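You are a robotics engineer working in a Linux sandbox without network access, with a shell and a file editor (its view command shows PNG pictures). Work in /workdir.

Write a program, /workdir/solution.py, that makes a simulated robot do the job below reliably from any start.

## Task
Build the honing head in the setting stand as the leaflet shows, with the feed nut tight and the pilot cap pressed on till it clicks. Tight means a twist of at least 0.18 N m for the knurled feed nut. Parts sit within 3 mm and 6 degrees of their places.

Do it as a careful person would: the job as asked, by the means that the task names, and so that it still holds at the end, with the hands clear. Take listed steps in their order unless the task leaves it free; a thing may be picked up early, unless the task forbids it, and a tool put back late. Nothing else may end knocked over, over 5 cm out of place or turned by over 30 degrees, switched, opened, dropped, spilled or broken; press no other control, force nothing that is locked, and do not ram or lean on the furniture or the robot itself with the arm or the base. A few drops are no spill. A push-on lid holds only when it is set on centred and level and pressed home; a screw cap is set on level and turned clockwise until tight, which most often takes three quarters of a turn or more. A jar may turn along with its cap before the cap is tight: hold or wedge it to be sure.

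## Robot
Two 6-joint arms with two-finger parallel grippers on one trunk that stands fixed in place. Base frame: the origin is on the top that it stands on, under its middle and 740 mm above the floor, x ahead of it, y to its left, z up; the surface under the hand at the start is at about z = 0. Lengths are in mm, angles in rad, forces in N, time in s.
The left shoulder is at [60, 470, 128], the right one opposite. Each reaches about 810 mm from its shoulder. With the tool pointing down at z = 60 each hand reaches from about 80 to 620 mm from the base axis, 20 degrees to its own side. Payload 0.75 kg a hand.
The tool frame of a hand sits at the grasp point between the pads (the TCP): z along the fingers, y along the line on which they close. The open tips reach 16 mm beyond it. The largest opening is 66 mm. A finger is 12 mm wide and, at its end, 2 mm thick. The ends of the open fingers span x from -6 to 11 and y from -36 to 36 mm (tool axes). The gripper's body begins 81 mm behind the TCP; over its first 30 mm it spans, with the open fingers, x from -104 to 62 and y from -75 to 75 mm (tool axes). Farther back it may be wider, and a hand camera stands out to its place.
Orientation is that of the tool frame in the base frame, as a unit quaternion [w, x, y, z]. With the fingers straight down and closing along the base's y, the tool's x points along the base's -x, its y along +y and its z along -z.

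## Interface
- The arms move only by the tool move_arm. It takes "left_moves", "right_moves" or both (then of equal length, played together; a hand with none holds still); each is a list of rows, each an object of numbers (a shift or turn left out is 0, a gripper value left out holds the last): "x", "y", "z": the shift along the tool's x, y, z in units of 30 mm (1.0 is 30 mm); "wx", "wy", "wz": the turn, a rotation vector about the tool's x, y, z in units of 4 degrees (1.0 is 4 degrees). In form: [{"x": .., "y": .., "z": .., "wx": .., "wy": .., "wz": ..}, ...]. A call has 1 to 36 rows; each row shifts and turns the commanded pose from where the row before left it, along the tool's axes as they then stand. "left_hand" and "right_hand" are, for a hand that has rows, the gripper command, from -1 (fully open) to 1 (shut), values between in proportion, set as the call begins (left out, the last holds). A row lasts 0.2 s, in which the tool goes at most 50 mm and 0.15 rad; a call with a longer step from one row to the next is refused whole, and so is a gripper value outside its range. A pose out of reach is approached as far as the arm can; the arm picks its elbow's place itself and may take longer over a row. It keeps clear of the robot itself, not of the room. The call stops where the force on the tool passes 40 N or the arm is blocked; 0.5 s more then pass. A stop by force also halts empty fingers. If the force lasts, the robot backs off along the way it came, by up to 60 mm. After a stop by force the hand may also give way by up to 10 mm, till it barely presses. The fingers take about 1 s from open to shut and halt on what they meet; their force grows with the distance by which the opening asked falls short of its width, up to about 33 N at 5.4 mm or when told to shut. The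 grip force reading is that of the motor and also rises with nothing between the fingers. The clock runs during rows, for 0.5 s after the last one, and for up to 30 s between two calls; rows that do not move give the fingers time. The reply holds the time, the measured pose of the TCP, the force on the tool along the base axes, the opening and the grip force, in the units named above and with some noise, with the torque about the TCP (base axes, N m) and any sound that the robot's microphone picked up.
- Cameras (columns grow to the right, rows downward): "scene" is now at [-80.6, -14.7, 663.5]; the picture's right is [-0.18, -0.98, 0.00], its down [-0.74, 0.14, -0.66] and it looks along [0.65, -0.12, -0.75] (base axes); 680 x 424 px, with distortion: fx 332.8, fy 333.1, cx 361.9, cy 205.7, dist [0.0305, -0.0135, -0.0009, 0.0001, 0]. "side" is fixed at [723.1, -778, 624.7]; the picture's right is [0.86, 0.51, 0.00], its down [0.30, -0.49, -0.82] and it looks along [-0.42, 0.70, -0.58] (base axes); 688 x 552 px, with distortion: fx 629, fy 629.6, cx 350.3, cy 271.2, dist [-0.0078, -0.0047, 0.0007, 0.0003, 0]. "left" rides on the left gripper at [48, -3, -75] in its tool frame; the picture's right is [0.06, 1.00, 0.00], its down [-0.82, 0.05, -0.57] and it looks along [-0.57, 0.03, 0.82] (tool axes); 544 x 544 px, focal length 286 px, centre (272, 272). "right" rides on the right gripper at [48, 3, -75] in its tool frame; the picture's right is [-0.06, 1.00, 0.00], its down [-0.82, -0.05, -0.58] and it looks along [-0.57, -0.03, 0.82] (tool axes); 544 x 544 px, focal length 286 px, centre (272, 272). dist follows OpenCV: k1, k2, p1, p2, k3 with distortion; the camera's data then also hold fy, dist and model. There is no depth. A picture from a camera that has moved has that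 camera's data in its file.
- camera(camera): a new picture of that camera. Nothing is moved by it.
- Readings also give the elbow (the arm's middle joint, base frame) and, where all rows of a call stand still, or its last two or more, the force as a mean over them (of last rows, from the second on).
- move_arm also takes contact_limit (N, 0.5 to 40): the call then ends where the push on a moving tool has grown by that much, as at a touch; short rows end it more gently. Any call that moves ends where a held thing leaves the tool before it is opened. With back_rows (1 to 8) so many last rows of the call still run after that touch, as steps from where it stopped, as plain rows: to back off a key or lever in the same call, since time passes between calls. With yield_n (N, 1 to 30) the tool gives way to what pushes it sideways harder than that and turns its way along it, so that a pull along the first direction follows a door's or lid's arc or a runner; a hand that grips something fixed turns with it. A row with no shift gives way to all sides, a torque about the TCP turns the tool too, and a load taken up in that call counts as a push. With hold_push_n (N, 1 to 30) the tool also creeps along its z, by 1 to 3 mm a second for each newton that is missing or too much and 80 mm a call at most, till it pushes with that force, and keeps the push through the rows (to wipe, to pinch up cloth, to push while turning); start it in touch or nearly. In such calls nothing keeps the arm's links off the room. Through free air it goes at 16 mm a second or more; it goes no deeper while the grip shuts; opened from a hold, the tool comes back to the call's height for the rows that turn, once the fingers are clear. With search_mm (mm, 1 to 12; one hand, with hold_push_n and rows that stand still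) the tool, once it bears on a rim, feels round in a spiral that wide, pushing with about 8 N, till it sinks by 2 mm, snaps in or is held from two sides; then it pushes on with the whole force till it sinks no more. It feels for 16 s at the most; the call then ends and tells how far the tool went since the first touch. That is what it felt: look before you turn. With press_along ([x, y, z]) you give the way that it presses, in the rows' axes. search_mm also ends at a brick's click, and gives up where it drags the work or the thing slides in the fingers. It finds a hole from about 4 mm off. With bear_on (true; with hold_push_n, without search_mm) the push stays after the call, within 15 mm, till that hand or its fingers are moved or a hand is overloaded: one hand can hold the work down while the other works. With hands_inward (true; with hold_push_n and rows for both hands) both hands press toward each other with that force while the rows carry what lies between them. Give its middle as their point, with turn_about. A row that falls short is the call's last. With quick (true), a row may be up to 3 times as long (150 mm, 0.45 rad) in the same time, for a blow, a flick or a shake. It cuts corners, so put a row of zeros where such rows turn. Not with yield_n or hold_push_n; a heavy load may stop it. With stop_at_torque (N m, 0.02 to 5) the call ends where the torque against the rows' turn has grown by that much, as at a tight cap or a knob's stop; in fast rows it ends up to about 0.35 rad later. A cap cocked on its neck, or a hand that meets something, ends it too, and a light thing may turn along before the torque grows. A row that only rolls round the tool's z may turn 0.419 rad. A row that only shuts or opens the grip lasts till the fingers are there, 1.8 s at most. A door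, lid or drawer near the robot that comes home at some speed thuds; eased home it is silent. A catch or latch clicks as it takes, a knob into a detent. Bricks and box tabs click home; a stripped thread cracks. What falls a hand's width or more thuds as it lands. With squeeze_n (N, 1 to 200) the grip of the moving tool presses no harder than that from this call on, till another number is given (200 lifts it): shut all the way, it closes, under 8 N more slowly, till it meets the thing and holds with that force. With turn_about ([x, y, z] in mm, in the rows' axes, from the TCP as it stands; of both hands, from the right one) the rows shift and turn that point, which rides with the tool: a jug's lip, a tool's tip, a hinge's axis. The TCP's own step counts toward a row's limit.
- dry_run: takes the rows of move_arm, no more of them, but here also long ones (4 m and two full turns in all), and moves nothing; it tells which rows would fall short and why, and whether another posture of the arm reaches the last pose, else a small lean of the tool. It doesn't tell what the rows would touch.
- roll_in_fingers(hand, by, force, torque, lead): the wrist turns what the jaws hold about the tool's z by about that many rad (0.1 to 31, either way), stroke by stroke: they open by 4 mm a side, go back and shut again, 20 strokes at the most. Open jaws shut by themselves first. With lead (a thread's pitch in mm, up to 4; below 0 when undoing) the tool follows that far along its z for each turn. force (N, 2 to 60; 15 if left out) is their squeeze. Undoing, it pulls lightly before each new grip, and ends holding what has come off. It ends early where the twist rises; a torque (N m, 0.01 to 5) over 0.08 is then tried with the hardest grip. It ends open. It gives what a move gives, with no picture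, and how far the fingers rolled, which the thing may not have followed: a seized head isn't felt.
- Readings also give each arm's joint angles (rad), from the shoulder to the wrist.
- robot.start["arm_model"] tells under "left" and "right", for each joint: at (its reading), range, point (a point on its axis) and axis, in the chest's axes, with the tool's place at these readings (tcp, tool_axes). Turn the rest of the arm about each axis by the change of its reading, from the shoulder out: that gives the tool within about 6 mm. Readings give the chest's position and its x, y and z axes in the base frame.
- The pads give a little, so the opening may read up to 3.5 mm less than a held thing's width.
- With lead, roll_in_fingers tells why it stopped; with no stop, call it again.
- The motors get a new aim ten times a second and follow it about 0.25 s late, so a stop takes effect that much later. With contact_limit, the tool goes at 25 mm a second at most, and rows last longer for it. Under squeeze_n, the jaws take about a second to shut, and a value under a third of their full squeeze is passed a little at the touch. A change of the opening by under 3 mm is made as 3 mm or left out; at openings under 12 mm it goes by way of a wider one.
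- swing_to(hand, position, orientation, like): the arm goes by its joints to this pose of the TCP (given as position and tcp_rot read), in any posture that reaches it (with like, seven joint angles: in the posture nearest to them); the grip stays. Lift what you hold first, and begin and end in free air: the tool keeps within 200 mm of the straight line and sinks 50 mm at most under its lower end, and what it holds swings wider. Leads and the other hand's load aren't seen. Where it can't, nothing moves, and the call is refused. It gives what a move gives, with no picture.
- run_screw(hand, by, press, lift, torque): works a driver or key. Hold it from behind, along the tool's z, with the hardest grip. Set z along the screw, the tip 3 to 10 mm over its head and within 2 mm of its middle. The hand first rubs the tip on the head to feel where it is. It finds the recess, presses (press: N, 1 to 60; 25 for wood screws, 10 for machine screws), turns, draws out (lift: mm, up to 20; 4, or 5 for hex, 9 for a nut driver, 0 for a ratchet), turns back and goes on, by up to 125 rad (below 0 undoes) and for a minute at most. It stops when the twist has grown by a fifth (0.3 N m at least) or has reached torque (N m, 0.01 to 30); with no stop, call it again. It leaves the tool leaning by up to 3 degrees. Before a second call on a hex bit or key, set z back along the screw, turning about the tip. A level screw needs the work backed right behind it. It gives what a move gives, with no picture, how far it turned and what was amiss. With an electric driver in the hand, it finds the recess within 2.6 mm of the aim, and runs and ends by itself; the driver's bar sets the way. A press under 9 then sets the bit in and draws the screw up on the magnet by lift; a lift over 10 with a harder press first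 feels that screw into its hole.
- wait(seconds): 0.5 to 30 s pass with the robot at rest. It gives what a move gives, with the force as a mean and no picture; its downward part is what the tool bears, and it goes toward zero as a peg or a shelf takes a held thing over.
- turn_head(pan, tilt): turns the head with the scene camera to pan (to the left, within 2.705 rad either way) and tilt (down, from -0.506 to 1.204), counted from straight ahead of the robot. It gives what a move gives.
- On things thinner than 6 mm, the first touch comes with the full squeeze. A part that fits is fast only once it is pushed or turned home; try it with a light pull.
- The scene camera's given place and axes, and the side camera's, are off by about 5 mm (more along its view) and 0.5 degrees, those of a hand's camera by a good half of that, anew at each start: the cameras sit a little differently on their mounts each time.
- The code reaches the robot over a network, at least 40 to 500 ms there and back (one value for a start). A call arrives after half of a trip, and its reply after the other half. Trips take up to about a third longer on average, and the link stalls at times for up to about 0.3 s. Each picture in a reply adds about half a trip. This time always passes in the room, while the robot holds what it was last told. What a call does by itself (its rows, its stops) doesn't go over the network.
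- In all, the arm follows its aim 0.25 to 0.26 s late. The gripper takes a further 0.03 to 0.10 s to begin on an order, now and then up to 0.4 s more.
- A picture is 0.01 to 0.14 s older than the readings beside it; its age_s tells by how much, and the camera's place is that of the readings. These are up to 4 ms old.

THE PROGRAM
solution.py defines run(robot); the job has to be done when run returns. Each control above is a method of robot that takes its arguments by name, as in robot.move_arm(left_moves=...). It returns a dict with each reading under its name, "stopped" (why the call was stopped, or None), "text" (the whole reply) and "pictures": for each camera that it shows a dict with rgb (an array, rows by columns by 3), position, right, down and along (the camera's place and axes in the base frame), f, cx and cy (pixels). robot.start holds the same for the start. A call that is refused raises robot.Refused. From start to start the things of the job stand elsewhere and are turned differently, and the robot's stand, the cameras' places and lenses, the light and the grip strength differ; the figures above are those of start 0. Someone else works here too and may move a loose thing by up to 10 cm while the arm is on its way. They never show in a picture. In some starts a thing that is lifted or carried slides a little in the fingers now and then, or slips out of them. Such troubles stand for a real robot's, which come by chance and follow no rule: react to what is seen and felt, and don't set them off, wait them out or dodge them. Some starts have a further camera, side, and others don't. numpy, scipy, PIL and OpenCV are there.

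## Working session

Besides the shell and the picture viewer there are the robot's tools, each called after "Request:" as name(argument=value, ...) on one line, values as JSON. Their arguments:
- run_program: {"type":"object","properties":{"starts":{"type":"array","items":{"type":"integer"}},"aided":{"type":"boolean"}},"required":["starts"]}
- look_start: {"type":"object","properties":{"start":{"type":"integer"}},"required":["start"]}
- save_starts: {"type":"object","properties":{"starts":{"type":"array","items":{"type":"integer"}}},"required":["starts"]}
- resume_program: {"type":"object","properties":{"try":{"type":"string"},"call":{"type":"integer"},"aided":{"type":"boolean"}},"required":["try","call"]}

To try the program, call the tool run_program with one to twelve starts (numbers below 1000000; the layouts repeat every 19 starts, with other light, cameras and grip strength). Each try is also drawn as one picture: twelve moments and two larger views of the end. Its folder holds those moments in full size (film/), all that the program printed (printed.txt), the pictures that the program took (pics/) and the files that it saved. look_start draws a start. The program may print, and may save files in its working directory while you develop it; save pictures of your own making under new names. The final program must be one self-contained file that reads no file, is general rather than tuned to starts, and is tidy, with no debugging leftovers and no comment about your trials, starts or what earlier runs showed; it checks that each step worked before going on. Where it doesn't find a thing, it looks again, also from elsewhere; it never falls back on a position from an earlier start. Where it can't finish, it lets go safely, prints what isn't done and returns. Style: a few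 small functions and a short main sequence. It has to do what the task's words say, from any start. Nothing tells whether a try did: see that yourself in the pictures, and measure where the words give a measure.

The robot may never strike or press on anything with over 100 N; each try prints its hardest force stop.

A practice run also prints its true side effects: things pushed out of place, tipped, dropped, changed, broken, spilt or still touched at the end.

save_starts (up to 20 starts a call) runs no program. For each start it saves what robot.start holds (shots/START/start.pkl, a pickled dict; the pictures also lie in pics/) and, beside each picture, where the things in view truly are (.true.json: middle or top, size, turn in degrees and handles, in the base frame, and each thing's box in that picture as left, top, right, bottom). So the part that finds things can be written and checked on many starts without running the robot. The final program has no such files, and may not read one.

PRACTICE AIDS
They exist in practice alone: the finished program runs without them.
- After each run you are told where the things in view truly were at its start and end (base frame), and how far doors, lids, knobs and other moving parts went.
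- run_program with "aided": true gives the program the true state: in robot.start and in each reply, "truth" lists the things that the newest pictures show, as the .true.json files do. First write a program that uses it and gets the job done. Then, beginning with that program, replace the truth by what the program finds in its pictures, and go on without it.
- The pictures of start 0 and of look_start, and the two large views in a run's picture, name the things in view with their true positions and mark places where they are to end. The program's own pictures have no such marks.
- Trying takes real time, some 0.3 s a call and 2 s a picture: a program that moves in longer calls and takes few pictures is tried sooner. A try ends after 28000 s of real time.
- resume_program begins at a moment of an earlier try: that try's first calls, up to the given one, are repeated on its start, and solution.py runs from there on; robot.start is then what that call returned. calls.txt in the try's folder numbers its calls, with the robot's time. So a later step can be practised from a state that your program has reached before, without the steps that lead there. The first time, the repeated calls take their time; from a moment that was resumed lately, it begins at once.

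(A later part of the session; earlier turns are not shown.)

```bash
cd /workdir/dev/src; cat a_math* b_shapes* d_arm*
```

```text
"""Builds the honing head in the setting stand.

The hand cameras are calibrated on the fingers and the arms' joint offsets on the fixtures. Every part is then
found by fitting its edges in a picture, picked up, measured again in the fingers, set in place and checked.
Lengths are in mm and angles in rad; poses are 4 x 4 matrices in the base frame unless their name says otherwise.
"""
import functools
import itertools

import cv2
import numpy as np
from scipy.optimize import linear_sum_assignment
from scipy.spatial import ConvexHull, cKDTree
from scipy.spatial.transform import Rotation

cv2.setNumThreads(1)
DEG = np.pi / 180
RANDOM = np.random.default_rng(0)


class Failed(Exception):
    """A step did not work."""


# ---------------------------------------------------------------- poses

def frame(position=(0, 0, 0), turn=(0, 0, 0)):
    """The pose with this position and this rotation vector."""
    pose = np.eye(4)
    pose[:3, :3] = cv2.Rodrigues(np.array(turn, float))[0]
    pose[:3, 3] = position
    return pose


def shift(x=0, y=0, z=0):
    return frame((x, y, z))


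def spin(angle):
    return frame(turn=(0, 0, angle))


def pitch(angle):
    return frame(turn=(0, angle, 0))


def twist(vector):
    return frame(vector[:3], vector[3:])


def untwist(pose):
    return np.concatenate([pose[:3, 3], cv2.Rodrigues(pose[:3, :3])[0].ravel()])


def inv(pose):
    result = np.eye(4)
    result[:3, :3] = pose[:3, :3].T
    result[:3, 3] = -pose[:3, 3] @ pose[:3, :3]
    return result


def apply(pose, points):
    return np.asarray(points, float) @ pose[:3, :3].T + pose[:3, 3]


def level(pose):
    """The pose, stood upright on the table."""
    return shift(*pose[:2, 3]) @ spin(np.arctan2(pose[1, 0], pose[0, 0]))


def norm(vectors):
    return np.linalg.norm(vectors, axis=-1)


def first(items):
    return items[0]


def spread(x, y, z, rx, ry, rz):
    """The covariance of a pose from its standard deviations in mm and degrees."""
    return np.diag(np.square([x, y, z, rx * DEG, ry * DEG, rz * DEG]))


def carry_over(cov, pose):
    """A pose covariance given in some frame, seen from the frame that has this pose in it."""
    back = inv(pose)
    turn = back[:3, :3]
    adjoint = np.block([[turn, np.cross(back[:3, 3], turn.T).T], [np.zeros((3, 3)), turn]])
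    return adjoint @ cov @ adjoint.T


def slopes_of(function, at):
    """How the pose function(at) moves, in its own frame, with each of its arguments."""
    back = inv(function(at))
    return np.array([untwist(back @ function(at + 1e-3 * step)) / 1e-3 for step in np.eye(len(at))]).T


# ---------------------------------------------------------------- shapes

class Shape:
    """What a camera sees of a thing (edges and round flanks) and the room it takes (convex solids)."""

    def __init__(self, spacing):
        self.spacing = spacing
        self.points, self.tangents = np.zeros((0, 3)), np.zeros((0, 3))
        self.flanks, self.hulls, self.planes = [], [], []

    def steps(self, length, least=1):
        count = max(least, round(length / self.spacing))
        return (np.arange(count) + 0.5) / count

    def add(self, points, tangents):
        self.points, self.tangents = np.vstack([self.points, points]), np.vstack([self.tangents, tangents])
        return self

    def line(self, a, b):
        a, b = np.array(a, float), np.array(b, float)
        length = norm(b - a)
        along = 0.5 + self.steps(length - 1)[:, None] * (length - 1)
        return self.add(a + along * (b - a) / length, np.tile((b - a) / length, (len(along), 1)))

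    def chain(self, corners, z):
        for a, b in zip(corners, corners[1:]):
            self.line((*a, z), (*b, z))
        return self

    def rectangle(self, x0, x1, y0, y1, z):
        return self.chain([(x0, y0), (x1, y0), (x1, y1), (x0, y1), (x0, y0)], z)

    def ring(self, radius, z, at=(0, 0), start=0, end=2 * np.pi):
        angles = start + self.steps(radius * (end - start), 6) * (end - start)
        cos, sin = np.cos(angles), np.sin(angles)
        return self.add(np.c_[cos, sin, 0 * cos] * radius + (*at, z), np.c_[-sin, cos, 0 * cos])

    def flank(self, a, b, radius_a, radius_b):
        a, b = np.array(a, float), np.array(b, float)
        length = norm(b - a)
        self.flanks.append((a, (b - a) / length, radius_a, (radius_b - radius_a) / length, self.steps(length) * length))
        return self

    def solid(self, corners):
        self.hulls.append(np.array(corners, float))
        self.planes.append(np.unique(ConvexHull(corners).equations.round(5), axis=0))
        return self

    def box(self, x0, x1, y0, y1, z0, z1, edges="top foot sides"):
        for name, z in (("top", z1), ("foot", z0)):
            if name in edges:
                self.rectangle(x0, x1, y0, y1, z)
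        if "sides" in edges:
            for x, y in itertools.product((x0, x1), (y0, y1)):
                self.line((x, y, z0), (x, y, z1))
        return self.solid(list(itertools.product((x0, x1), (y0, y1), (z0, z1))))

    def rod(self, r0, r1, z0, z1, edges="top foot sides", at=(0, 0)):
        for name, radius, z in (("top", r1, z1), ("foot", r0, z0)):
            if name in edges:
                self.ring(radius, z, at)
        if "sides" in edges:
            self.flank((*at, z0), (*at, z1), r0, r1)
        return self.solid([(at[0] + radius * np.cos(angle), at[1] + radius * np.sin(angle), z)
                           for radius, z in ((r0, z0), (r1, z1)) for angle in np.arange(20) * np.pi / 10])

    def corners(self):
        return np.vstack(self.hulls)

    def middle(self):
        return (self.corners.min(0) + self.corners.max(0)) / 2

    def balls(self):
        """Middles and radii of balls that hold the solids."""
        middles = np.array([(hull.min(0) + hull.max(0)) / 2 for hull in self.hulls])
        return middles, np.array([norm(hull - middle).max() for hull, middle in zip(self.hulls, middles)])

    def skins(self):
        """Points on the faces of each solid; the first solid bears the thing's colour."""
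        skins = []
        for faces in (hull[ConvexHull(hull).simplices] for hull in self.hulls):
            areas = norm(np.cross(faces[:, 1] - faces[:, 0], faces[:, 2] - faces[:, 0]))
            skins.append((RANDOM.dirichlet((1, 1, 1), (200, 1)) @ RANDOM.choice(faces, 200, p=areas / areas.sum()))[:, 0])
        return skins

    def outline(self, eye):
        """The edges and the flanks' outlines as seen from the eye, with their directions."""
        points, tangents = [self.points], [self.tangents]
        for foot, axis, radius, taper, along in self.flanks:
            height = (eye - foot) @ axis
            out = eye - foot - height * axis
            distance = max(norm(out), 1e-6)
            cos = np.clip((radius + taper * height) / distance, -1, 1)
            for side in (1, -1):
                normal = (cos * out + side * np.sqrt(1 - cos ** 2) * np.cross(axis, out)) / distance
                points.append(foot + normal * radius + along[:, None] * (axis + taper * normal))
                tangents.append(np.tile((axis + taper * normal) * (abs(cos) < 0.97), (len(along), 1)))
        return np.vstack(points), np.vstack(tangents)

    def hides(self, points, eye, grown):
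        """Which points the solids, grown by so much, hide from the eye."""
        hidden = np.zeros(len(points), bool)
        rays = eye - points
        for planes, middle, radius in zip(self.planes, *self.balls):
            near = np.flatnonzero(norm(np.cross(middle - points, rays)) < (radius + 2) * norm(rays))
            if len(near):
                rate = rays[near] @ planes[:, :3].T + 1e-9
                cut = -(points[near] @ planes[:, :3].T + planes[:, 3] - grown) / rate
                enters, leaves = np.where(rate < 0, cut, 0).max(1), np.where(rate > 0, cut, 1).min(1)
                hidden[near] |= np.maximum(enters, 0) < np.minimum(leaves, 1)
        return hidden

    def gap(self, points, radii, within=30):
        """The least distance of these balls from the solids, counted up to `within`."""
        least = within
        for planes, middle, radius in zip(self.planes, *self.balls):
            near = norm(points - middle) < radius + radii + least
            if near.any():
                least = min(least, ((points[near] @ planes[:, :3].T + planes[:, 3]).max(1) - radii[near]).min())
        return least


def stand_shape():
    shape = Shape(2).box(-24, 24, -24, 24, 16, 42).rectangle(-9.8, 9.8, -9.8, 9.8, 42)
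    corners = [(-47, -57), (47, -57), (47, 57), (-47, 57)]
    for a, b in zip(corners, corners[1:] + corners[:1]):
        shape.flank((*a, 13), (*b, 13), 3, 3).flank((*a, 5), (*b, 5), 3, 3)
    rounding = np.array([way for way in itertools.product((-1, 0, 1), repeat=3) if any(way)])
    shape.solid(np.vstack([3 * rounding / norm(rounding)[:, None] + (*a, z) for a in corners for z in (5, 13)]))
    for bolt in itertools.product((-37, 37), (-47, 47)):
        shape.ring(6, 17.2, bolt).rod(4.5, 4.5, 16, 21.2, "", bolt)
    return shape


def bolted(shape, ear, start, end):
    """Adds the two ears by which a fixture is bolted down."""
    for side in (1, -1):
        shape.box(-ear, ear, side * start, side * end, 0, 3.5, "top")
    return shape


def rack_shape():
    shape = bolted(Shape(2.5).box(-20, 20, -100, 100, 0, 26), 11.8, 100, 122.6)
    for y in POCKETS:
        shape.rectangle(-7, 7, y - 7, y + 7, 26)
    return shape.ring(4.2, 6.7, (0, 112)).ring(4.2, 6.7, (0, -112))


def holder_shape():
    shape = Shape(2.5).box(-35, 35, -35, 35, 0, 6).box(-18, 18, -18, 18, 6, 32)
    return bolted(shape, 11.8, 35, 58)


def strip_shape():
    shape = bolted(Shape(2.5).box(-18, 18, -85, 85, 0, 6), 11.8, 85, 108)
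    shape.rod(8, 8, 6, 18, "foot sides", (0, -60)).rod(3, 3, 18, 24, "", (0, -60))
    return shape.rod(3.5, 3.5, 6, 18, "top sides").rod(3.5, 3.5, 6, 18, "top sides", (0, 60))


def leaflet_shape():
    shape = Shape(8).chain([(-96, -210), (-96, 210)], 2).chain([(53, -210), (53, 210)], 265)
    shape.line((-96, 210, 2), (53, 210, 265)).line((-96, -210, 2), (53, -210, 265))
    return shape.solid([(x, y, z) for y in (-210, 210) for x, z in ((-96, 0), (-96, 2), (53, 265), (97, 0))])


def robot_shape():
    """The camera post and the feet of both arms, with the room that the robot keeps round them."""
    shape = Shape(10).rod(52, 52, 0, 70, "").box(-34, 34, -34, 34, 70, 110, "")
    shape.solid([(x + lean, y, z) for x in (-28, 28) for y in (-26, 26) for lean, z in ((0, 105), (-120, 500))])
    for y in (470, -470):
        shape.rod(107, 107, 0, 85, "", (60, y)).rod(76, 76, 85, 170, "", (60, y)).box(-150, 0, y - 60, y + 60, 0, 75, "")
    return shape


def body_shape():
    shape = Shape(1.5).rod(21, 21, 26, 86, "foot sides").box(-8, 8, -8, 8, 0, 26, "foot sides").ring(9.65, 86)
    slot = np.array([(20.6, -3.83), (15.25, -3.83), (15.25, -6.3), (11.6, -6.3)])
    for quarter in np.arange(4) * np.pi / 2:
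        corners = np.vstack([slot, slot[::-1] * (1, -1)]) @ spin(quarter)[:2, :2].T
        shape.chain(corners, 86).chain(corners[[0, -1]], 32.5)
        shape.ring(20.2, 86, start=quarter + 0.19, end=quarter + np.pi / 2 - 0.19)
        for corner in corners[[0, -1]]:
            shape.line((*corner, 32.5), (*corner, 86))
    return shape.rod(3.8, 3.8, 86, 121.5, "sides").rod(3.9, 3.9, 121.5, 136.5).rod(3, 3, 136.5, 156, "top sides")


def stone_shape():
    """A stone with its abrasive towards +x; both its ends are alike."""
    shape = Shape(1).box(0.4, 5.65, -3.5, 3.5, 11.3, 50.7)
    shape.box(-5.8, -2.85, -5.9, 5.9, 0, 62, "sides").box(-5.8, 0.14, -3.4, 3.4, 0, 62, "")
    half = [(0.14, 3.4), (-2.85, 3.4), (-2.85, 5.9), (-5.8, 5.9)]
    end = half + [(x, -y) for x, y in half[::-1]] + half[:1]
    return shape.chain(end, 0).chain(end, 62)


def ring_shape(radius, height, rim, bore):
    """A ring whose rounded upper rim and bore each show at a (radius, height)."""
    shape = Shape(1).rod(radius, rim[0], 0.5, rim[1]).rod(bore[0] - 1, bore[0] - 1, 0, height, "")
    return shape.ring(*bore).ring(bore[0], height - bore[1])


def cone_shape():
    shape = Shape(1).rod(8.4, 8.4, 18, 49.2, "top sides").rod(6.3, 8.3, 0, 18, "foot sides").rod(7.6, 7.6, 49, 50, "")
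    return shape.ring(4.9, 50).ring(4.9, 0)


def cap_shape():
    return Shape(1).rod(9, 9, 0, 13.7).rod(9, 5, 13.7, 18, "top sides")


def finger_corners(opening, side):
    """The corners of one finger in the tool frame: four each at its tip, its knee and its root."""
    sections = ((-0.95, 9.04, 0, 1.3, 16), (-15.36, 16.91, 3.97, 19.5, -24), (-27, 27, 4, 22, -62))
    return np.array([(x, side * (opening / 2 + y), z) for x0, x1, y0, y1, z in sections
                     for x, y in ((x0, y0), (x1, y0), (x1, y1), (x0, y1))])


def fingers_shape(opening):
    shape = Shape(1)
    for side in (1, -1):
        corners = finger_corners(opening, side)
        for a, b in ((0, 1), (0, 4), (2, 6), (1, 2)):
            shape.line(corners[a], corners[b])
        shape.solid(corners[:8]).solid(corners[4:])
    return shape


def grid(xs, ys, zs):
    return np.array(list(itertools.product(xs, ys, zs)), float)


@functools.lru_cache(maxsize=32)
def hand_balls(opening):
    """Middles and radii of balls that cover the hand, in the tool frame."""
    fingers = []
    for side in (1, -1):
        tip, knee, root = finger_corners(opening, side).reshape(3, 4, 3)
        for a, b, count in ((tip, knee, 11), (knee, root, 6)):
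            for share in np.linspace(0, 1, count):
                section = a + share * (b - a)
                fingers += [section + part * (np.roll(section, 1, 0) - section) for part in (0, 1 / 3, 2 / 3)]
    groups = ((np.vstack(fingers), 0),
              (grid((-22, 0, 22), np.linspace(-66, 66, 11), (-90, -104)), 13),
              (grid((38, 52), (-8, 8), (-80, -95)), 16),
              (grid(np.linspace(-90, -45, 4), (-14, 14), np.linspace(-97, -160, 5)), 20),
              (grid((0,), (0,), (-130, -155, -180, -205)), 48))
    return np.vstack([points for points, _ in groups]), np.concatenate([[radius] * len(points) for points, radius in groups])


POCKETS, POCKET_FLOOR, WALL = (-75, -25, 25, 75), 6, 445
SHAPES = {"table": Shape(1).box(-400, WALL - 25, -620, 620, -1, 0, ""),
          "stand": stand_shape(), "rack": rack_shape(), "holder": holder_shape(), "strip": strip_shape(),
          "leaflet": leaflet_shape(), "robot": robot_shape(), "body": body_shape(), "stone": stone_shape(),
          "cone": cone_shape(), "cup": ring_shape(22.5, 16, (22.5, 14.8), (9.7, 16)),
          "spring": ring_shape(8, 18, (7.9, 16.9), (5.5, 17.6)), "washer": ring_shape(12.8, 6, (13, 5.4), (4.5, 5.6)),
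          "nut": ring_shape(15.9, 14, (15.5, 13.8), (5.3, 14)), "cap": cap_shape()}
FIXTURES = ("stand", "rack", "strip", "holder")
ROUND = ("cone", "cup", "spring", "washer", "nut", "cap")
SYMMETRY = {"body": 90, "stone": 360, **dict.fromkeys(FIXTURES, 180), **dict.fromkeys(ROUND, 15)}
LYING = {"stone": [(0, 5.8), (76, 4.9), (180, 5.65), (284, 4.9)],
         **{kind: [(roll, radius) for roll in range(0, 360, 15)]
            for kind, radius in (("body", 21), ("cone", 8.4), ("spring", 8), ("cap", 9))}}


def resting(kind, yaw=0, tilt=0, roll=0, height=None):
    """The pose of a thing that is turned like this (in degrees), with its middle so high over the origin."""
    middle = SHAPES[kind].middle
    turn = spin(yaw * DEG) @ pitch(-tilt * DEG) @ spin(roll * DEG)
    return shift(z=middle[2] if height is None else height) @ turn @ shift(*-middle)


def upright_poses(kind):
    return [resting(kind, yaw) for yaw in range(-180, 180, 15) if -SYMMETRY[kind] <= 2 * yaw < SYMMETRY[kind]]


def lying_poses(kind):
    return [resting(kind, yaw, 90, roll, height) for roll, height in LYING.get(kind, ()) if roll < SYMMETRY[kind]
            for yaw in range(0, 360, 15)]


def leaning_poses(kind):
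    """Poses in which one edge of a thing lies on something higher than what bears the other."""
    rolls = range(0, SYMMETRY[kind], 30 if kind == "body" else 90)
    poses = [resting(kind, yaw, tilt, roll, 0) for tilt in ((25, 50, 72, 108) if kind in LYING else (15, 35))
             for roll in rolls for yaw in range(0, 360, 20)]
    return [shift(z=-apply(pose, SHAPES[kind].corners)[:, 2].min()) @ pose for pose in poses]


class Thing:
    """A shape at a pose; `base` is the fixture that it is seated on, `exact` tells that a hand's camera has measured it."""

    def __init__(self, kind, pose, shape=None):
        self.kind, self.pose, self.shape = kind, pose, shape or SHAPES[kind]
        self.base, self.exact = None, False

    def at(self, pose):
        return Thing(self.kind, pose, self.shape)

    @property
    def middle(self):
        return apply(self.pose, self.shape.middle)

    def in_sight(self, points, eye, others):
        """Which of these points of the thing neither it nor the others hide from the eye."""
        keep = np.arange(len(points))
        for other in [self, *others]:
            back = inv(other.pose)
            keep = keep[~other.shape.hides(apply(back @ self.pose, points[keep]), apply(back, eye), -0.12 if other is self else 0.7)]
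        return keep


# ---------------------------------------------------------------- arms

SIDES = {"left": 1, "right": -1}
LOWEST = np.array([-2.9, -1.75, 0.30, -2.4, 0.25, -2.97])
HIGHEST = np.array([2.9, 1.17, 2.95, 2.4, 2.12, 2.97])
UPWARD = np.array([0, -1, 0, 0, 1, 0])
STICKINESS = np.array([800, 200, 600, 30, 30, 10])
FULL_OPENING = 66


def joint_signs(side):
    return np.array([-SIDES[side], 1, 1, -SIDES[side], 1, -SIDES[side]])


def shoulder(side):
    return np.array([60, 470 * SIDES[side], 128])


def links(side, joints):
    """The poses of the elbow, the wrist and the tool."""
    a = joints * joint_signs(side)
    elbow = frame(shoulder(side), (0, 0, a[0])) @ pitch(a[1]) @ frame((59.55, 0, 300), (0, a[2], 0))
    wrist = elbow @ frame((0, 0, 300), (0, 0, a[3])) @ pitch(a[4])
    return elbow, wrist, wrist @ frame((0, 0, 199.7), (0, 0, a[5]))


def forward(side, joints):
    return links(side, joints)[2]


def backward(side, tool):
    """The joint angles that give this tool pose, or None if it is too far."""
    x, y, z = apply(tool, (0, 0, -199.7)) - shoulder(side)
    upper, kink = np.hypot(59.55, 300), np.arctan2(59.55, 300)
    cos = (x * x + y * y + z * z - upper ** 2 - 300 ** 2) / (600 * upper)
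    if abs(cos) >= 1:
        return None
    waist, bend = np.arctan2(y, x), np.arccos(cos)
    lean = np.arctan2(np.hypot(x, y), z) - np.arctan2(300 * np.sin(bend), upper + 300 * cos) - kink
    rest = inv(spin(waist) @ pitch(lean + bend + kink)) @ tool
    wrist = np.arctan2(rest[1, 2], rest[0, 2]), np.arccos(np.clip(rest[2, 2], -1, 1)), np.arctan2(rest[2, 1], -rest[2, 0])
    return np.array([waist, lean, bend + kink, *wrist]) * joint_signs(side)


def lag(joints, heading):
    """How far the joints stay behind their command: they sag under the arm's weight and stick by friction."""
    forearm = np.sin(joints[1] + joints[2])
    reach = np.sin(joints[1] + 0.2) + forearm
    return 1e-3 * (np.array([0, -12 * reach, -9 * forearm, 0, 0, 0]) + np.array([5, 4 + 6 * abs(reach), 6, 2, 2, 3]) * heading)


def between(start, end, step=25):
    """Poses along the straight way from start to end."""
    turn = untwist(inv(start) @ end)
    count = int(max(1, np.ceil(norm(turn[:3]) / step), np.ceil(norm(turn[3:]) / 0.1)))
    return [start @ twist(turn * (index + 1) / count) for index in range(count)]


class Arm:
    """One arm: its readings, its estimated joint offsets, its camera and what it holds."""

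    def __init__(self, robot, side):
        self.robot, self.side = robot, side
        self.offsets = np.zeros(6)
        self.mount, self.hold, self.heard = None, None, ""
        self.read(robot.start)
        self.start_over()

    def read(self, reply):
        """Takes over a reply's readings; the finer position reading sharpens the rounded joint angles."""
        self.reply, self.opening = reply, reply[self.side + "_opening"]
        self.push, self.heard = reply[self.side + "_ft_force"][2], self.heard + str(reply.get("heard", ""))
        self.joints = np.delete(reply[self.side + "_joint angles"], 2)
        tool = forward(self.side, self.joints)
        slopes = tool[:3, :3] @ slopes_of(lambda joints: forward(self.side, joints), self.joints)[:3]
        miss = reply[self.side + "_position"] - tool[:3, 3]
        self.joints = self.joints + slopes.T @ np.linalg.solve(slopes @ slopes.T + 1e4 * np.eye(3), miss)
        return reply

    @property
    def pose(self):
        """Where the tool truly is, as far as known."""
        return forward(self.side, self.joints + self.offsets)

    @property
    def target(self):
        """Where the tool was last sent."""
        return forward(self.side, self.goal + self.offsets)

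    def joints_for(self, pose, margin=0.0):
        """The joint readings at which the tool truly has this pose, or None."""
        joints = backward(self.side, pose)
        if joints is not None and (joints - self.offsets > LOWEST + margin).all() and (joints - self.offsets < HIGHEST - margin).all():
            return joints - self.offsets
        return None

    def call(self, control, **arguments):
        try:
            return self.read(control(**arguments))
        except self.robot.Refused as refusal:
            self.start_over()
            raise Failed(str(refusal)) from None

    def moves(self, rows):
        return {self.side + "_moves": [dict(zip(("x", "y", "z", "wx", "wy", "wz"), map(float, np.r_[row[:3] / 30, row[3:] / (4 * DEG)])))
                                       for row in rows]}

    def send(self, rows, **options):
        return self.call(self.robot.move_arm, **self.moves(rows), **options)

    def hindrance(self, pose, opening):
        """Asks the robot at what share of some places round this pose it would stop short of its own body."""
        if abs(self.opening - opening) > 3:
            self.grip(opening)
        joints, before = (self.joints_for(pose @ shift(z=-back), -1) for back in (0, 45))
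        poses = [forward(self.side, each) for each in np.linspace(self.aim, before, 10)]
        poses += [shift(*way) @ forward(self.side, joints + lag(joints, 0)) for way in grid((-6, -2, 2, 6), (-6, -2, 2, 6), [0])]
        short = self.robot.dry_run(**self.moves([untwist(inv(a) @ b) for a, b in zip(poses, poses[1:])]))["text"].split("(")[0]
        say("   hindrance", pose[:3, 2], pose[:3, 3], short)  #DBG
        return np.mean([str(row) in short for row in range(10, len(poses))])

    def start_over(self):
        """After a stop the robot's command is about where the arm is."""
        self.goal, self.aim, self.heading, self.trim = self.joints, self.joints, np.zeros(6), np.zeros(6)
        self.adrift = True

    def follow(self, waypoints):
        """Goes through these joint readings, leading each joint by its lag."""
        rows = []
        for joints in waypoints:
            self.heading = np.clip(self.heading + (joints - self.goal) / 0.001, -1, 1)
            self.trim = self.trim * np.exp(-np.abs(joints - self.goal).max() / 1.5)
            aim = joints + self.trim + lag(joints, self.heading)
            rows += self.rows_between(self.aim, aim)
            self.goal, self.aim = joints, aim
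        for start in range(0, len(rows), 36):
            if self.send(rows[start:start + 36])["stopped"]:
                self.start_over()
                raise Failed(self.reply["stopped"])
            if "out of reach" in self.reply["text"] or start + 36 >= len(rows) and np.abs(self.joints - self.goal).max() > 0.3:
                self.swing(self.joints)
                raise Failed("the %s arm did not get where it was sent" % self.side)

    def miss(self, point):
        """How far this point of the tool lies from where it was sent."""
        return apply(self.pose, point) - apply(self.target, point)

    def learn(self, point, rise):
        """Trims the next moves by the present miss, upward by `rise` at most, mostly with the joints that stick least."""
        slopes = slopes_of(lambda joints: forward(self.side, joints) @ shift(*point), self.joints)
        slopes = np.vstack([self.pose[:3, :3] @ slopes[:3], 70 * slopes[3:]])
        wanted = slopes @ (self.goal - self.joints)
        wanted[2] = min(wanted[2], rise)
        self.trim = self.trim + 0.7 * np.linalg.solve(slopes.T @ slopes + np.diag(STICKINESS ** 2), slopes.T @ wanted)

    def rows_between(self, start, end):
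        """Rows that are short enough for the robot, and for the shoulder, which lifts a stretched or laden arm slowly."""
        step = untwist(inv(forward(self.side, start)) @ forward(self.side, end))
        lift = (start[1] - end[1]) * max(np.sin(start[1]), 0) * (3 if self.hold and self.hold.part.kind == "body" else 1)
        if norm(step[:3]) < 49 and norm(step[3:]) < 0.148 and lift < 0.05:
            return [step]
        middle = (start + end) / 2
        return self.rows_between(start, middle) + self.rows_between(middle, end)

    def joint_steps(self, start, end):
        """Even steps from one posture to another, each short enough for one row."""
        poses = [forward(self.side, joints) for joints in np.linspace(start, end, 7)]
        moves = np.array([untwist(inv(a) @ b) for a, b in zip(poses, poses[1:])])
        count = int(np.ceil(6 * max(norm(moves[:, :3]).max() / 38, norm(moves[:, 3:]).max() / 0.125)))
        return np.linspace(start, end, count + 1)[1:]

    def line(self, pose, step=25):
        """Moves the tool straight to this pose, `step` mm in each row."""
        waypoints = [self.joints_for(each, -0.06) for each in between(self.target, pose, step)]
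        if any(joints is None for joints in waypoints):
            raise Failed("the %s arm cannot reach there" % self.side)
        self.follow(waypoints)

    def glide(self, pose, point, step=10, tolerance=np.inf):
        """Moves straight to the pose, trimmed by the last miss, and again while the point misses and bears on nothing."""
        for _ in range(6):
            self.learn(point, abs(pose[2, 3] - self.target[2, 3]))
            self.line(pose, step)
            say("   glide", self.miss(point), self.reply[self.side + "_ft_force"])  #DBG
            if norm(self.miss(point) * (1, 1, 0.4 * (self.miss(point)[2] > 0))) < tolerance or self.push > 11:
                break

    def swing(self, joints):
        """Goes to these joint readings from any posture, on a way of the robot's own choice."""
        aim = joints + lag(joints, 0)
        tool = forward(self.side, aim)
        self.call(self.robot.swing_to, hand=self.side, position=tool[:3, 3].tolist(), like=np.insert(aim, 2, 0).tolist(),
                  orientation=np.roll(Rotation.from_matrix(tool[:3, :3]).as_quat(), 1).tolist())
        self.start_over()
        if not self.reply["stopped"]:
            self.goal, self.aim, self.adrift = joints, aim, False

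    def roll(self, angle, step=0.4, **options):
        """Turns the last joint alone, clockwise seen from the wrist. Tells whether it was stopped."""
        count, last = int(np.ceil(abs(angle) / step)), np.eye(6)[5]
        self.goal, self.aim = (joints + last * angle * joint_signs(self.side) for joints in (self.goal, self.aim))
        if self.send([last * angle / count] * count, **options)["stopped"]:
            self.start_over()
        say("   roll", float(angle), float(self.joints[5]), self.reply[self.side + "_torque"], self.opening, bool(self.reply["stopped"]))  #DBG
        return bool(self.reply["stopped"])

    def grip(self, opening):
        """Sets the fingers' opening; 0 shuts them on what lies between."""
        command = float(np.clip(1 - 2 * opening / FULL_OPENING, -1, 1))
        if self.send([np.zeros(6)] * 2, **{self.side + "_hand": command})["stopped"]:
            self.start_over()
        say("   grip", opening, self.opening, self.reply[self.side + "_grasp_force"])  #DBG

    def look(self):
        """A picture from the hand's camera, placed by the calibration."""
        picture = self.robot.camera(camera=self.side)["pictures"][self.side]
        view = View(picture)
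        view.joints, view.tool = self.joints, self.pose
        if self.mount is None:
            self.mount = inv(view.tool) @ view.pose
        view.pose = view.tool @ self.mount
        view.blockers = [Thing("fingers", view.tool, fingers_shape(round(self.opening, 1)))]
        keep_picture(view, picture, self.side)  #DBG
        return view

    def calibrate_camera(self):
        """Finds the camera's true place on the hand from where it sees the fingers."""
        self.mount, self.offsets = None, np.zeros(6)
        view = self.look()
        fingers, view.blockers = view.blockers[0], []
        fit = locate(view, fingers, carry_over(spread(3, 3, 3, 0.3, 0.3, 0.3), inv(self.mount)), samples=20)
        if fit.score < 0.3:
            raise Failed("the %s camera does not show the fingers" % self.side)
        self.mount = inv(fit.pose) @ view.pose
        say("mount", self.side, fit.score, self.mount[:3, 3])  #DBG
```

```bash
cd /workdir/dev/src; cat c_vision* e_calib* f_cell*
```

```text
# ---------------------------------------------------------------- fitting shapes to pictures

class Fit:
    """A pose found in a picture, its information matrix and how well the edges agreed (0 to 1)."""

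    def __init__(self, pose, info, score, count):
        self.pose, self.info, self.score, self.count = pose, info, score, count


class View:
    """A picture without distortion and the pose of its camera."""

    def __init__(self, picture):
        u, _, vt = np.linalg.svd(np.c_[picture["right"], picture["down"], picture["along"]])
        self.pose = frame(picture["position"])
        self.pose[:3, :3] = u @ vt
        self.doubt = spread(4, 4, 6, 0.5, 0.5, 0.5)
        self.focal, self.centre = picture["f"], np.array([picture["cx"], picture["cy"]]) - 0.5
        self.image, self.size = np.asarray(picture["rgb"], np.float32), np.array(np.shape(picture["rgb"])[1::-1])
        if picture.get("dist") is not None:
            lens, ideal = (np.array([[self.focal, 0, self.centre[0]], [0, fy, self.centre[1]], [0, 0, 1]])
                           for fy in (picture.get("fy", self.focal), self.focal))
            maps = cv2.initUndistortRectifyMap(lens, np.asarray(picture["dist"], float), None, ideal, self.size, cv2.CV_32FC1)
            self.image = cv2.remap(self.image, *maps, cv2.INTER_LINEAR, borderMode=cv2.BORDER_REPLICATE)
        smooth = cv2.GaussianBlur(self.image, (0, 0), 0.6)
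        self.dx, self.dy = cv2.Scharr(smooth, -1, 1, 0) / 32, cv2.Scharr(smooth, -1, 0, 1) / 32
        self.blockers, self.sighted = [], False

    def project(self, points, pose=np.eye(4)):
        seen = apply(inv(self.pose) @ pose, points)
        return seen[..., :2] / np.maximum(seen[..., 2:], 1e-3) * self.focal + self.centre

    def point_at(self, pixel, height):
        """The point at this height that is seen at the pixel."""
        ray = self.pose[:3, :3] @ np.r_[(pixel - self.centre) / self.focal, 1]
        return self.pose[:3, 3] + ray * (height - self.pose[2, 3]) / min(ray[2], -1e-3)

    def silhouette(self, things, corner=(0, 0), size=None):
        """The pixels that these things cover, in a window of the picture."""
        mask = np.zeros((self.size if size is None else size)[::-1], np.uint8)
        for thing in things:
            for hull in thing.shape.hulls:
                seen = apply(inv(self.pose) @ thing.pose, hull)
                front, behind = seen[seen[:, 2] > 15, None], seen[seen[:, 2] <= 15]
                cuts = front + (behind - front) * (front[..., 2:] - 15) / (front[..., 2:] - behind[:, 2:])
                if len(front):
                    pixels = self.project(np.vstack([front[:, 0], cuts.reshape(-1, 3)]), self.pose) - corner
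                    cv2.fillConvexPoly(mask, cv2.convexHull(np.round(8 * pixels).astype(np.int32)), 1, shift=3)
        return mask

    def balance(self, table, things):
        """Notes where the table shows, and each pixel's colour as compared with the bare table's."""
        self.on_table = self.silhouette([table])
        bare = self.on_table > self.silhouette(things + self.blockers)
        logs = np.log(cv2.GaussianBlur(np.maximum(self.image, 0), (0, 0), 0.6) + 4)
        samples = logs[bare if bare.sum() > 200 else ~bare][::15]
        self.tones = logs - np.median(samples[samples[:, 1] >= np.percentile(samples[:, 1], 90) - 0.5], 0)

    def shows(self, point, margin=20):
        pixel = self.project(point)
        return (pixel > margin).all() and (pixel < self.size - margin).all()

    def scale_at(self, point):
        """Pixels to the mm at this point."""
        return self.focal / norm(point - self.pose[:3, 3])

    def slopes(self, points, pose, normals):
        """How far the points' pixels move along the normals with each step of the pose."""
        local = inv(self.pose) @ pose
        seen = apply(local, points)
        inward = -(normals * seen[:, :2]).sum(1) / seen[:, 2]
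        moves = (np.c_[normals, inward] * self.focal / seen[:, 2:]) @ local[:3, :3]
        return np.hstack([moves, np.cross(points, moves)])

    def visible(self, thing, others):
        """The thing's edge points that can be seen and stand apart from each other, with their normals in the picture."""
        points, tangents = thing.shape.outline(apply(inv(thing.pose), self.pose[:3, 3]))
        pixels, depth = self.project(points, thing.pose), apply(inv(self.pose) @ thing.pose, points)[:, 2]
        runs = self.project(points + 0.1 * tangents, thing.pose) - pixels
        normals = runs[:, ::-1] * (1, -1) / np.maximum(norm(runs), 1e-9)[:, None]
        keep = np.flatnonzero((depth > 20) & (norm(runs) * depth > 0.025 * self.focal)
                              & (pixels > 4).all(1) & (pixels < self.size - 5).all(1))
        keep = keep[thing.in_sight(points[keep], self.pose[:3, 3], [*others, *self.blockers])]
        a, b = keep[cKDTree(pixels[keep]).query_pairs(3.0, output_type="ndarray").T]
        apart = np.abs(((pixels[a] - pixels[b]) * normals[a]).sum(1))
        crowded = (apart > 0.6) & (apart < 1.8) & (np.abs((normals[a] * normals[b]).sum(1)) > 0.9)
        keep = np.setdiff1d(keep, np.r_[a[crowded], b[crowded]])
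        return points[keep], normals[keep]

    def match(self, pixels, normals, width):
        """For each pixel, how far along its normal the best edge within about `width` lies, and its weight."""
        reach = np.ceil(2.5 * width + 1)
        offsets, rise = np.arange(-reach, reach + 0.1, 0.5), 0
        for side in (-1, 0, 1):
            at = (pixels + side * normals[:, ::-1] * (1, -1))[:, None] + normals[:, None] * offsets[:, None]
            for image, part in ((self.dx, normals[:, :1, None]), (self.dy, normals[:, 1:, None])):
                rise = rise + cv2.remap(image, at.astype(np.float32), None, cv2.INTER_CUBIC) * part
        rise = np.sqrt((rise ** 2).mean(-1)) / 3
        middle = rise[:, 1:-1]
        peaks = (middle >= rise[:, :-2]) & (middle > rise[:, 2:]) & (middle > 1.5)
        merit = np.where(peaks, np.minimum(middle, 25) * np.exp(-0.5 * (offsets[1:-1] / width) ** 2), 0)
        rows, best = np.arange(len(pixels)), merit.argmax(1)
        a, b, c = (rise[rows, best + k] for k in range(3))
        misses = offsets[best + 1] + 0.25 * (a - c) / np.minimum(a - 2 * b + c, -1e-6)
        return misses, np.where(merit[rows, best] > 0, b / (b + 5), 0)

    def edge_maps(self):
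        """How clearly each pixel lies on an edge, for eight directions of its normal."""
        xx, xy, yy = ((a * b).sum(-1) for a, b in ((self.dx, self.dx), (self.dx, self.dy), (self.dy, self.dy)))
        across = [np.sqrt(np.abs(xx * float(np.cos(a) ** 2) + xy * float(np.sin(2 * a)) + yy * float(np.sin(a) ** 2)))
                  for a in np.arange(8) * np.pi / 8]
        clear = (np.maximum(across[k] - across[k - 4], 0) for k in range(8))
        return [cv2.copyMakeBorder(cv2.GaussianBlur(edge / (edge + 8), (0, 0), 1.2), *[MARGIN] * 4, cv2.BORDER_CONSTANT)
                for edge in clear]

    def votes(self, pixels, normals, reach):
        """How well these edge points fit for each shift of up to `reach` pixels."""
        bins = np.round(np.arctan2(normals[:, 1], normals[:, 0]) * 8 / np.pi).astype(int) % 8
        corners = np.clip(np.round(pixels).astype(int), 0, self.size - 1) + MARGIN - reach
        span = 2 * reach + 1
        return sum(self.edge_maps[k][y:y + span, x:x + span] for k, (x, y) in zip(bins, corners)) / len(bins)


MARGIN = 100


def refine(view, thing, expected, cov, others=(), widths=(3, 2, 1.5, 1, 1)):
    """Moves the thing onto the picture's edges, starting at its pose and drawn towards the expected one."""
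    pose, prior = thing.pose, np.linalg.inv(cov)
    for step, width in enumerate(widths):
        if step % 2 == 0:
            points, normals = view.visible(thing.at(pose), others)
            if len(points) < 12:
                return Fit(pose, 0 * prior, 0, 0)
        misses, strengths = view.match(view.project(points, pose), normals, width)
        slopes = view.slopes(points, pose, normals)
        weighted = slopes.T * strengths / (1 + (misses / (0.6 * width)) ** 2) / (3 * width ** 2)
        info = weighted @ slopes
        pose = pose @ twist(np.linalg.solve(info + prior, weighted @ misses + prior @ untwist(inv(pose) @ expected)))
    return Fit(pose, info, (strengths * np.exp(-0.5 * (misses / 0.7) ** 2)).mean(), len(points))


def agreement(view, thing, cov, others):
    """How well the thing's edges suit the picture (0 to 1), each counted by how much it tells about the pose."""
    points, normals = view.visible(thing, others)
    if len(points) < 12:
        return 0
    misses, strengths = view.match(view.project(points, thing.pose), normals, 1)
    slopes = view.slopes(points, thing.pose, normals)
    leverage = (slopes @ np.linalg.inv(slopes.T @ slopes / 30 + np.linalg.inv(cov)) * slopes).sum(1)
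    return np.average(strengths * np.exp(-0.5 * (misses / 0.7) ** 2), weights=leverage)


def doubt_in(view, pose):
    """How the doubt in the camera's place shows in the pose of something that it sees."""
    return carry_over(view.doubt, inv(view.pose) @ pose)


def surprise(pose, expected, cov):
    miss = untwist(inv(expected) @ pose)
    return miss @ np.linalg.solve(cov, miss)


def seeds(view, thing, expected, cov, others, samples):
    """Poses drawn round the thing's pose, each slid to where the picture's edges suit it best, with their merit."""
    points, normals = view.visible(thing, others)
    if len(points) < 12:
        return []
    points, normals = (array[::max(1, len(array) // 110)] for array in (points, normals))
    middle = points.mean(0)
    slopes = view.slopes(np.array([middle, middle]), thing.pose, np.eye(2))
    blur = slopes @ cov @ slopes.T + 4 * np.eye(2)
    slide = cov @ slopes.T @ np.linalg.inv(blur)
    reach = int(min(3.5 * np.sqrt(blur.diagonal().max()), MARGIN))
    shifts = np.dstack(np.meshgrid(*[np.arange(-reach, reach + 1)] * 2))
    from_expected = shifts + view.project(middle, thing.pose) - view.project(middle, expected)
    cost = 0.003 * (from_expected @ np.linalg.inv(blur) * from_expected).sum(-1)
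    found = []
    for index, draw in enumerate(RANDOM.multivariate_normal(np.zeros(6), cov, samples)):
        draw = (draw - slide @ slopes @ draw) * (index > 0)
        merit = view.votes(view.project(points, thing.pose @ twist(draw)), normals, reach) - cost
        best = np.unravel_index(merit.argmax(), merit.shape)
        found.append((merit[best], thing.pose @ twist(draw + slide @ shifts[best]), expected))
    return found


def locate(view, thing, cov, others=(), guesses=None, samples=10):
    """The best fit of a thing that is near its pose, or near one of the guesses, within this covariance."""
    found = [seed for guess in guesses or [thing.pose] for seed in seeds(view, thing.at(guess), guess, cov, others, samples)]
    best = Fit(thing.pose, np.zeros((6, 6)), 0, 0)
    for _, pose, expected in sorted(found, key=lambda seed: -seed[0])[:3]:
        closer = seeds(view, thing.at(pose), pose, cov / 6, others, samples) or [(0, pose)]
        fit = refine(view, thing.at(max(closer, key=lambda seed: seed[0])[1]), expected, cov, others, (4, 3, 2, 1.5, 1, 1, 1))
        fit.score -= 0.002 * surprise(fit.pose, expected, cov)
        best = max(best, fit, key=lambda each: each.score)
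    record(view, thing, cov, others, guesses, best)  #DBG
    return best


# ---------------------------------------------------------------- calibration

class Calibration:
    """A Kalman filter over both arms' joint offsets and camera mounts and the fixtures' places."""

    ARM_DOUBT = np.r_[np.array([0.6, 0.8, 0.8, 2.5, 2.5, 2.5]) * DEG, 0.5, 0.5, 0.8, np.array([0.25, 0.25, 0.25]) * DEG]
    FIXTURE_DOUBT = np.array([12, 12, 0.5, 0.1 * DEG, 0.1 * DEG, 2 * DEG])
    POSTURE_DOUBT = 0.04 * DEG
    PICTURE_DOUBT = spread(0.5, 0.5, 0.5, 0.15, 0.15, 0.15)

    def __init__(self, arms, fixtures):
        self.arms, self.fixtures = arms, fixtures
        self.mounts = [arm.mount for arm in arms]
        self.places = [fixture.pose for fixture in fixtures]
        self.cov = np.diag(np.square(np.r_[np.tile(self.ARM_DOUBT, len(arms)), np.tile(self.FIXTURE_DOUBT, len(fixtures))]))
        self.state = np.zeros(len(self.cov))

    def arm_part(self, arm):
        return 12 * self.arms.index(arm) + np.arange(12)

    def fixture_part(self, fixture):
        return 12 * len(self.arms) + 6 * self.fixtures.index(fixture) + np.arange(6)

    def camera(self, arm, joints, values):
        return forward(arm.side, joints + values[:6]) @ self.mounts[self.arms.index(arm)] @ twist(values[6:12])

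    def place(self, view, arm):
        """Gives the view its camera's best known pose and the doubt in it."""
        part = self.arm_part(arm)
        slopes = slopes_of(lambda values: self.camera(arm, view.joints, values), self.state[part])
        view.doubt = slopes @ self.cov[np.ix_(part, part)] @ slopes.T + self.PICTURE_DOUBT
        view.pose = self.camera(arm, view.joints, self.state[part])
        view.tool = view.blockers[0].pose = view.pose @ inv(arm.mount)

    def sight(self, arm, view, fixture, others, least_score=0.42):
        """Fits the fixture in the view and learns from it. Tells whether it was seen."""
        part = np.r_[self.arm_part(arm), self.fixture_part(fixture)]
        self.cov[part[:6], part[:6]] += self.POSTURE_DOUBT ** 2

        def seen(values):
            return inv(self.camera(arm, view.joints, values)) @ self.places[self.fixtures.index(fixture)] @ twist(values[12:])

        slopes = slopes_of(seen, self.state[part])
        noise = carry_over(self.PICTURE_DOUBT, seen(self.state[part]))
        expected = slopes @ self.cov[np.ix_(part, part)] @ slopes.T + noise
        fit = locate(view, fixture, 3 * expected, others, samples=24)
        if fit.score < least_score or fit.count < 80:
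            return False
        noise = noise + np.linalg.inv(fit.info + np.linalg.inv(100 * expected))
        odd = surprise(fit.pose, fixture.pose, expected + noise)
        say("   sight", fixture.kind, float(odd))  #DBG
        if odd > 60:
            return False
        measured, state = inv(view.pose) @ fit.pose, self.state
        for _ in range(3):
            slopes = np.zeros((6, len(state)))
            slopes[:, part] = slopes_of(seen, state[part])
            gain = self.cov @ slopes.T @ np.linalg.inv(slopes @ self.cov @ slopes.T + noise * max(1, odd / 12))
            state = self.state + gain @ (untwist(inv(seen(state[part])) @ measured) + slopes @ (state - self.state))
        self.state, self.cov = state, self.cov - gain @ slopes @ self.cov
        self.cov = (self.cov + self.cov.T) / 2
        for each, mount in zip(self.arms, self.mounts):
            each.offsets, each.mount = state[self.arm_part(each)[:6]], mount @ twist(state[self.arm_part(each)[6:]])
        for each, place in zip(self.fixtures, self.places):
            each.pose = place @ twist(state[self.fixture_part(each)])
        self.place(view, arm)
        return True


# ---------------------------------------------------------------- the work place

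PARKED = np.array([0.15, -0.45, 1.7, 0, 1.75, 0.15])


def pointing(azimuth, tilt):
    """The tool's turn for fingers that point down and lean by `tilt` towards the azimuth."""
    return spin(azimuth) @ pitch(np.pi - tilt)


class Cell:
    """The arms, the things round them, and moves that keep clear of those things."""

    def __init__(self, robot):
        self.robot = robot
        self.arms = [Arm(robot, side) for side in SIDES]
        self.things = {"robot": Thing("robot", np.eye(4))}
        self.calibration, self.floor, self.retrying = None, 0, False

    @property
    def table(self):
        """The table round the stand, with a wall at its far edge."""
        return Thing("table", level(self.things["stand"].pose) if "stand" in self.things else shift(300))

    def whim(self):
        """A random cost that makes a further try differ from the one that failed."""
        return 1.5 * RANDOM.random() * self.retrying

    def others(self, *things):
        """Everything that stands somewhere, but these."""
        held = [arm.hold.part for arm in self.arms if arm.hold]
        return [thing for thing in self.things.values() if thing not in things and thing not in held]

    def gap(self, arm, joints, opening, ignore=(), hold=None, within=30):
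        """How far the arm at these joints, with what it holds, keeps from everything and from its shoulder's axis."""
        elbow, wrist, tool = links(arm.side, joints + arm.offsets)
        points, radii = hand_balls(round(opening))
        points = np.vstack([apply(tool, points), np.linspace(elbow[:3, 3], wrist[:3, 3], 8)])
        radii = np.r_[radii, [42] * 8]
        if hold:
            carried = apply(tool @ hold.pose, hold.part.shape.corners)
            points, radii = np.vstack([points, carried]), np.r_[radii, np.zeros(len(carried))]
        least = min(within, (points[:, 2] - radii).min() - self.floor, norm((wrist[:3, 3] - shoulder(arm.side))[:2]) - 50,
                    WALL - (apply(inv(self.table.pose), points)[:, 0] + radii).max())
        for thing in self.others(*ignore):
            least = thing.shape.gap(apply(inv(thing.pose), points), radii, least)
        return least

    def route_is_clear(self, arm, waypoints, margin):
        """Whether the way keeps the margin; close to its ends it may be as tight as they are."""
        def gap(joints):
            return self.gap(arm, joints, arm.opening, hold=arm.hold)

        tips = np.array([forward(arm.side, joints)[:3, 3] for joints in waypoints])
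        needed = np.minimum(gap(waypoints[0]) + 0.2 * norm(tips - tips[0]), gap(waypoints[-1]) + 0.2 * norm(tips - tips[-1]))
        return all(gap(waypoints[index]) >= min(margin, needed[index] - 1) for index in RANDOM.permutation(len(tips)))

    def route(self, arm, goal, margin):
        """Waypoints of a way to these joint readings that keeps the margin, or else half of it; None if there is none."""
        start = arm.goal
        detours = [[]] + [[start + a * UPWARD, goal + b * UPWARD]
                          for a, b in sorted(itertools.product((0, 0.15, 0.3, 0.5), repeat=2), key=sum)[1:]]
        detours += [[via + 0.3 * UPWARD + RANDOM.normal(0, 0.3, 6) for via in (start, goal)] for _ in range(60)]
        for least, vias in itertools.product((margin, margin / 2), detours):
            corners = [start, *(np.clip(via, LOWEST, HIGHEST) for via in vias), goal]
            waypoints = np.vstack([start] + [arm.joint_steps(a, b) for a, b in zip(corners, corners[1:])])
            if self.route_is_clear(arm, waypoints, least):
                return [*waypoints[1:], goal]
        return None

    def travel(self, arm, goal, margin=22):
        """Takes the arm to these joint readings on a way that is clear, with the other arm parked."""
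        for other in self.arms:
            if other is not arm and other.goal is not PARKED and goal is not PARKED:
                self.travel(other, PARKED)
        waypoints = goal is not None and self.route(arm, goal, margin)
        if not waypoints:
            raise Failed("no clear way for the %s arm" % arm.side)
        say("   travel", arm.side, len(waypoints), goal)  #DBG
        arm.follow(waypoints)

    def park(self):
        for arm in self.arms:
            if arm.goal is not PARKED:
                self.travel(arm, PARKED)
            if arm.adrift:
                arm.swing(PARKED)

    def look(self, arm, kinds=FIXTURES):
        """A view from the hand that also improves the calibration on these fixtures; what is seated on one goes along with it."""
        view = arm.look()
        self.calibration.place(view, arm)
        if arm.hold:
            view.blockers.append(arm.hold.part.at(view.tool @ arm.hold.pose))
        riders = [(thing, inv(thing.base.pose) @ thing.pose) for thing in self.others() if thing.base]
        for fixture in sorted((self.things[kind] for kind in kinds), key=lambda each: view.scale_at(each.middle)):
            if view.shows(fixture.middle) and view.scale_at(fixture.middle) > 0.7 and (fixture.exact or len(kinds) == 1):
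                view.sighted = self.calibration.sight(arm, view, fixture, self.others(fixture))
                fixture.exact |= view.sighted
                for thing, seat in riders:
                    thing.pose = thing.base.pose @ seat
        view.balance(self.table, self.others())
        return view

    def viewpoints(self, arm, target, distances, margin=25):
        """Joint readings from which the hand's camera looks at the target."""
        options = itertools.product(np.arange(0, 360, 30) * DEG, np.array([-20, 0, 25, 45]) * DEG, distances)
        found = (arm.joints_for(shift(*target) @ pointing(azimuth, tilt) @ shift(10, 0, -distance), 0.1)
                 for azimuth, tilt, distance in options)
        return [joints for joints in found if joints is not None and abs(joints[3]) < 1.2 and abs(joints[5]) < 2
                and self.gap(arm, joints, FULL_OPENING, within=margin) >= margin]

    def calibrate(self, arm, kinds):
        """Looks at these fixtures one after the other, each time in a posture unlike the earlier ones."""
        used = []
        for kind in kinds:
            options = self.viewpoints(arm, self.things[kind].middle, (200, 240, 290))
            for _ in range(min(4, len(options))):
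                joints = max(options, key=lambda each: min([norm((each - old) * (2, 2, 2, 1.5, 1.5, 0.7)) for old in used] + [1.6])
                             - 0.25 * np.abs(each - arm.joints).max() - 0.1 * abs(each[5])
                             - norm(forward(arm.side, each)[:3, 3] - self.things[kind].middle) / 200)
                used.append(joints)
                self.travel(arm, joints, 28)
                if self.look(arm, [kind]).sighted:
                    break
            else:
                if kind in ("stand", "rack") and options:
                    raise Failed("the %s hand cannot make out the %s" % (arm.side, kind))
```

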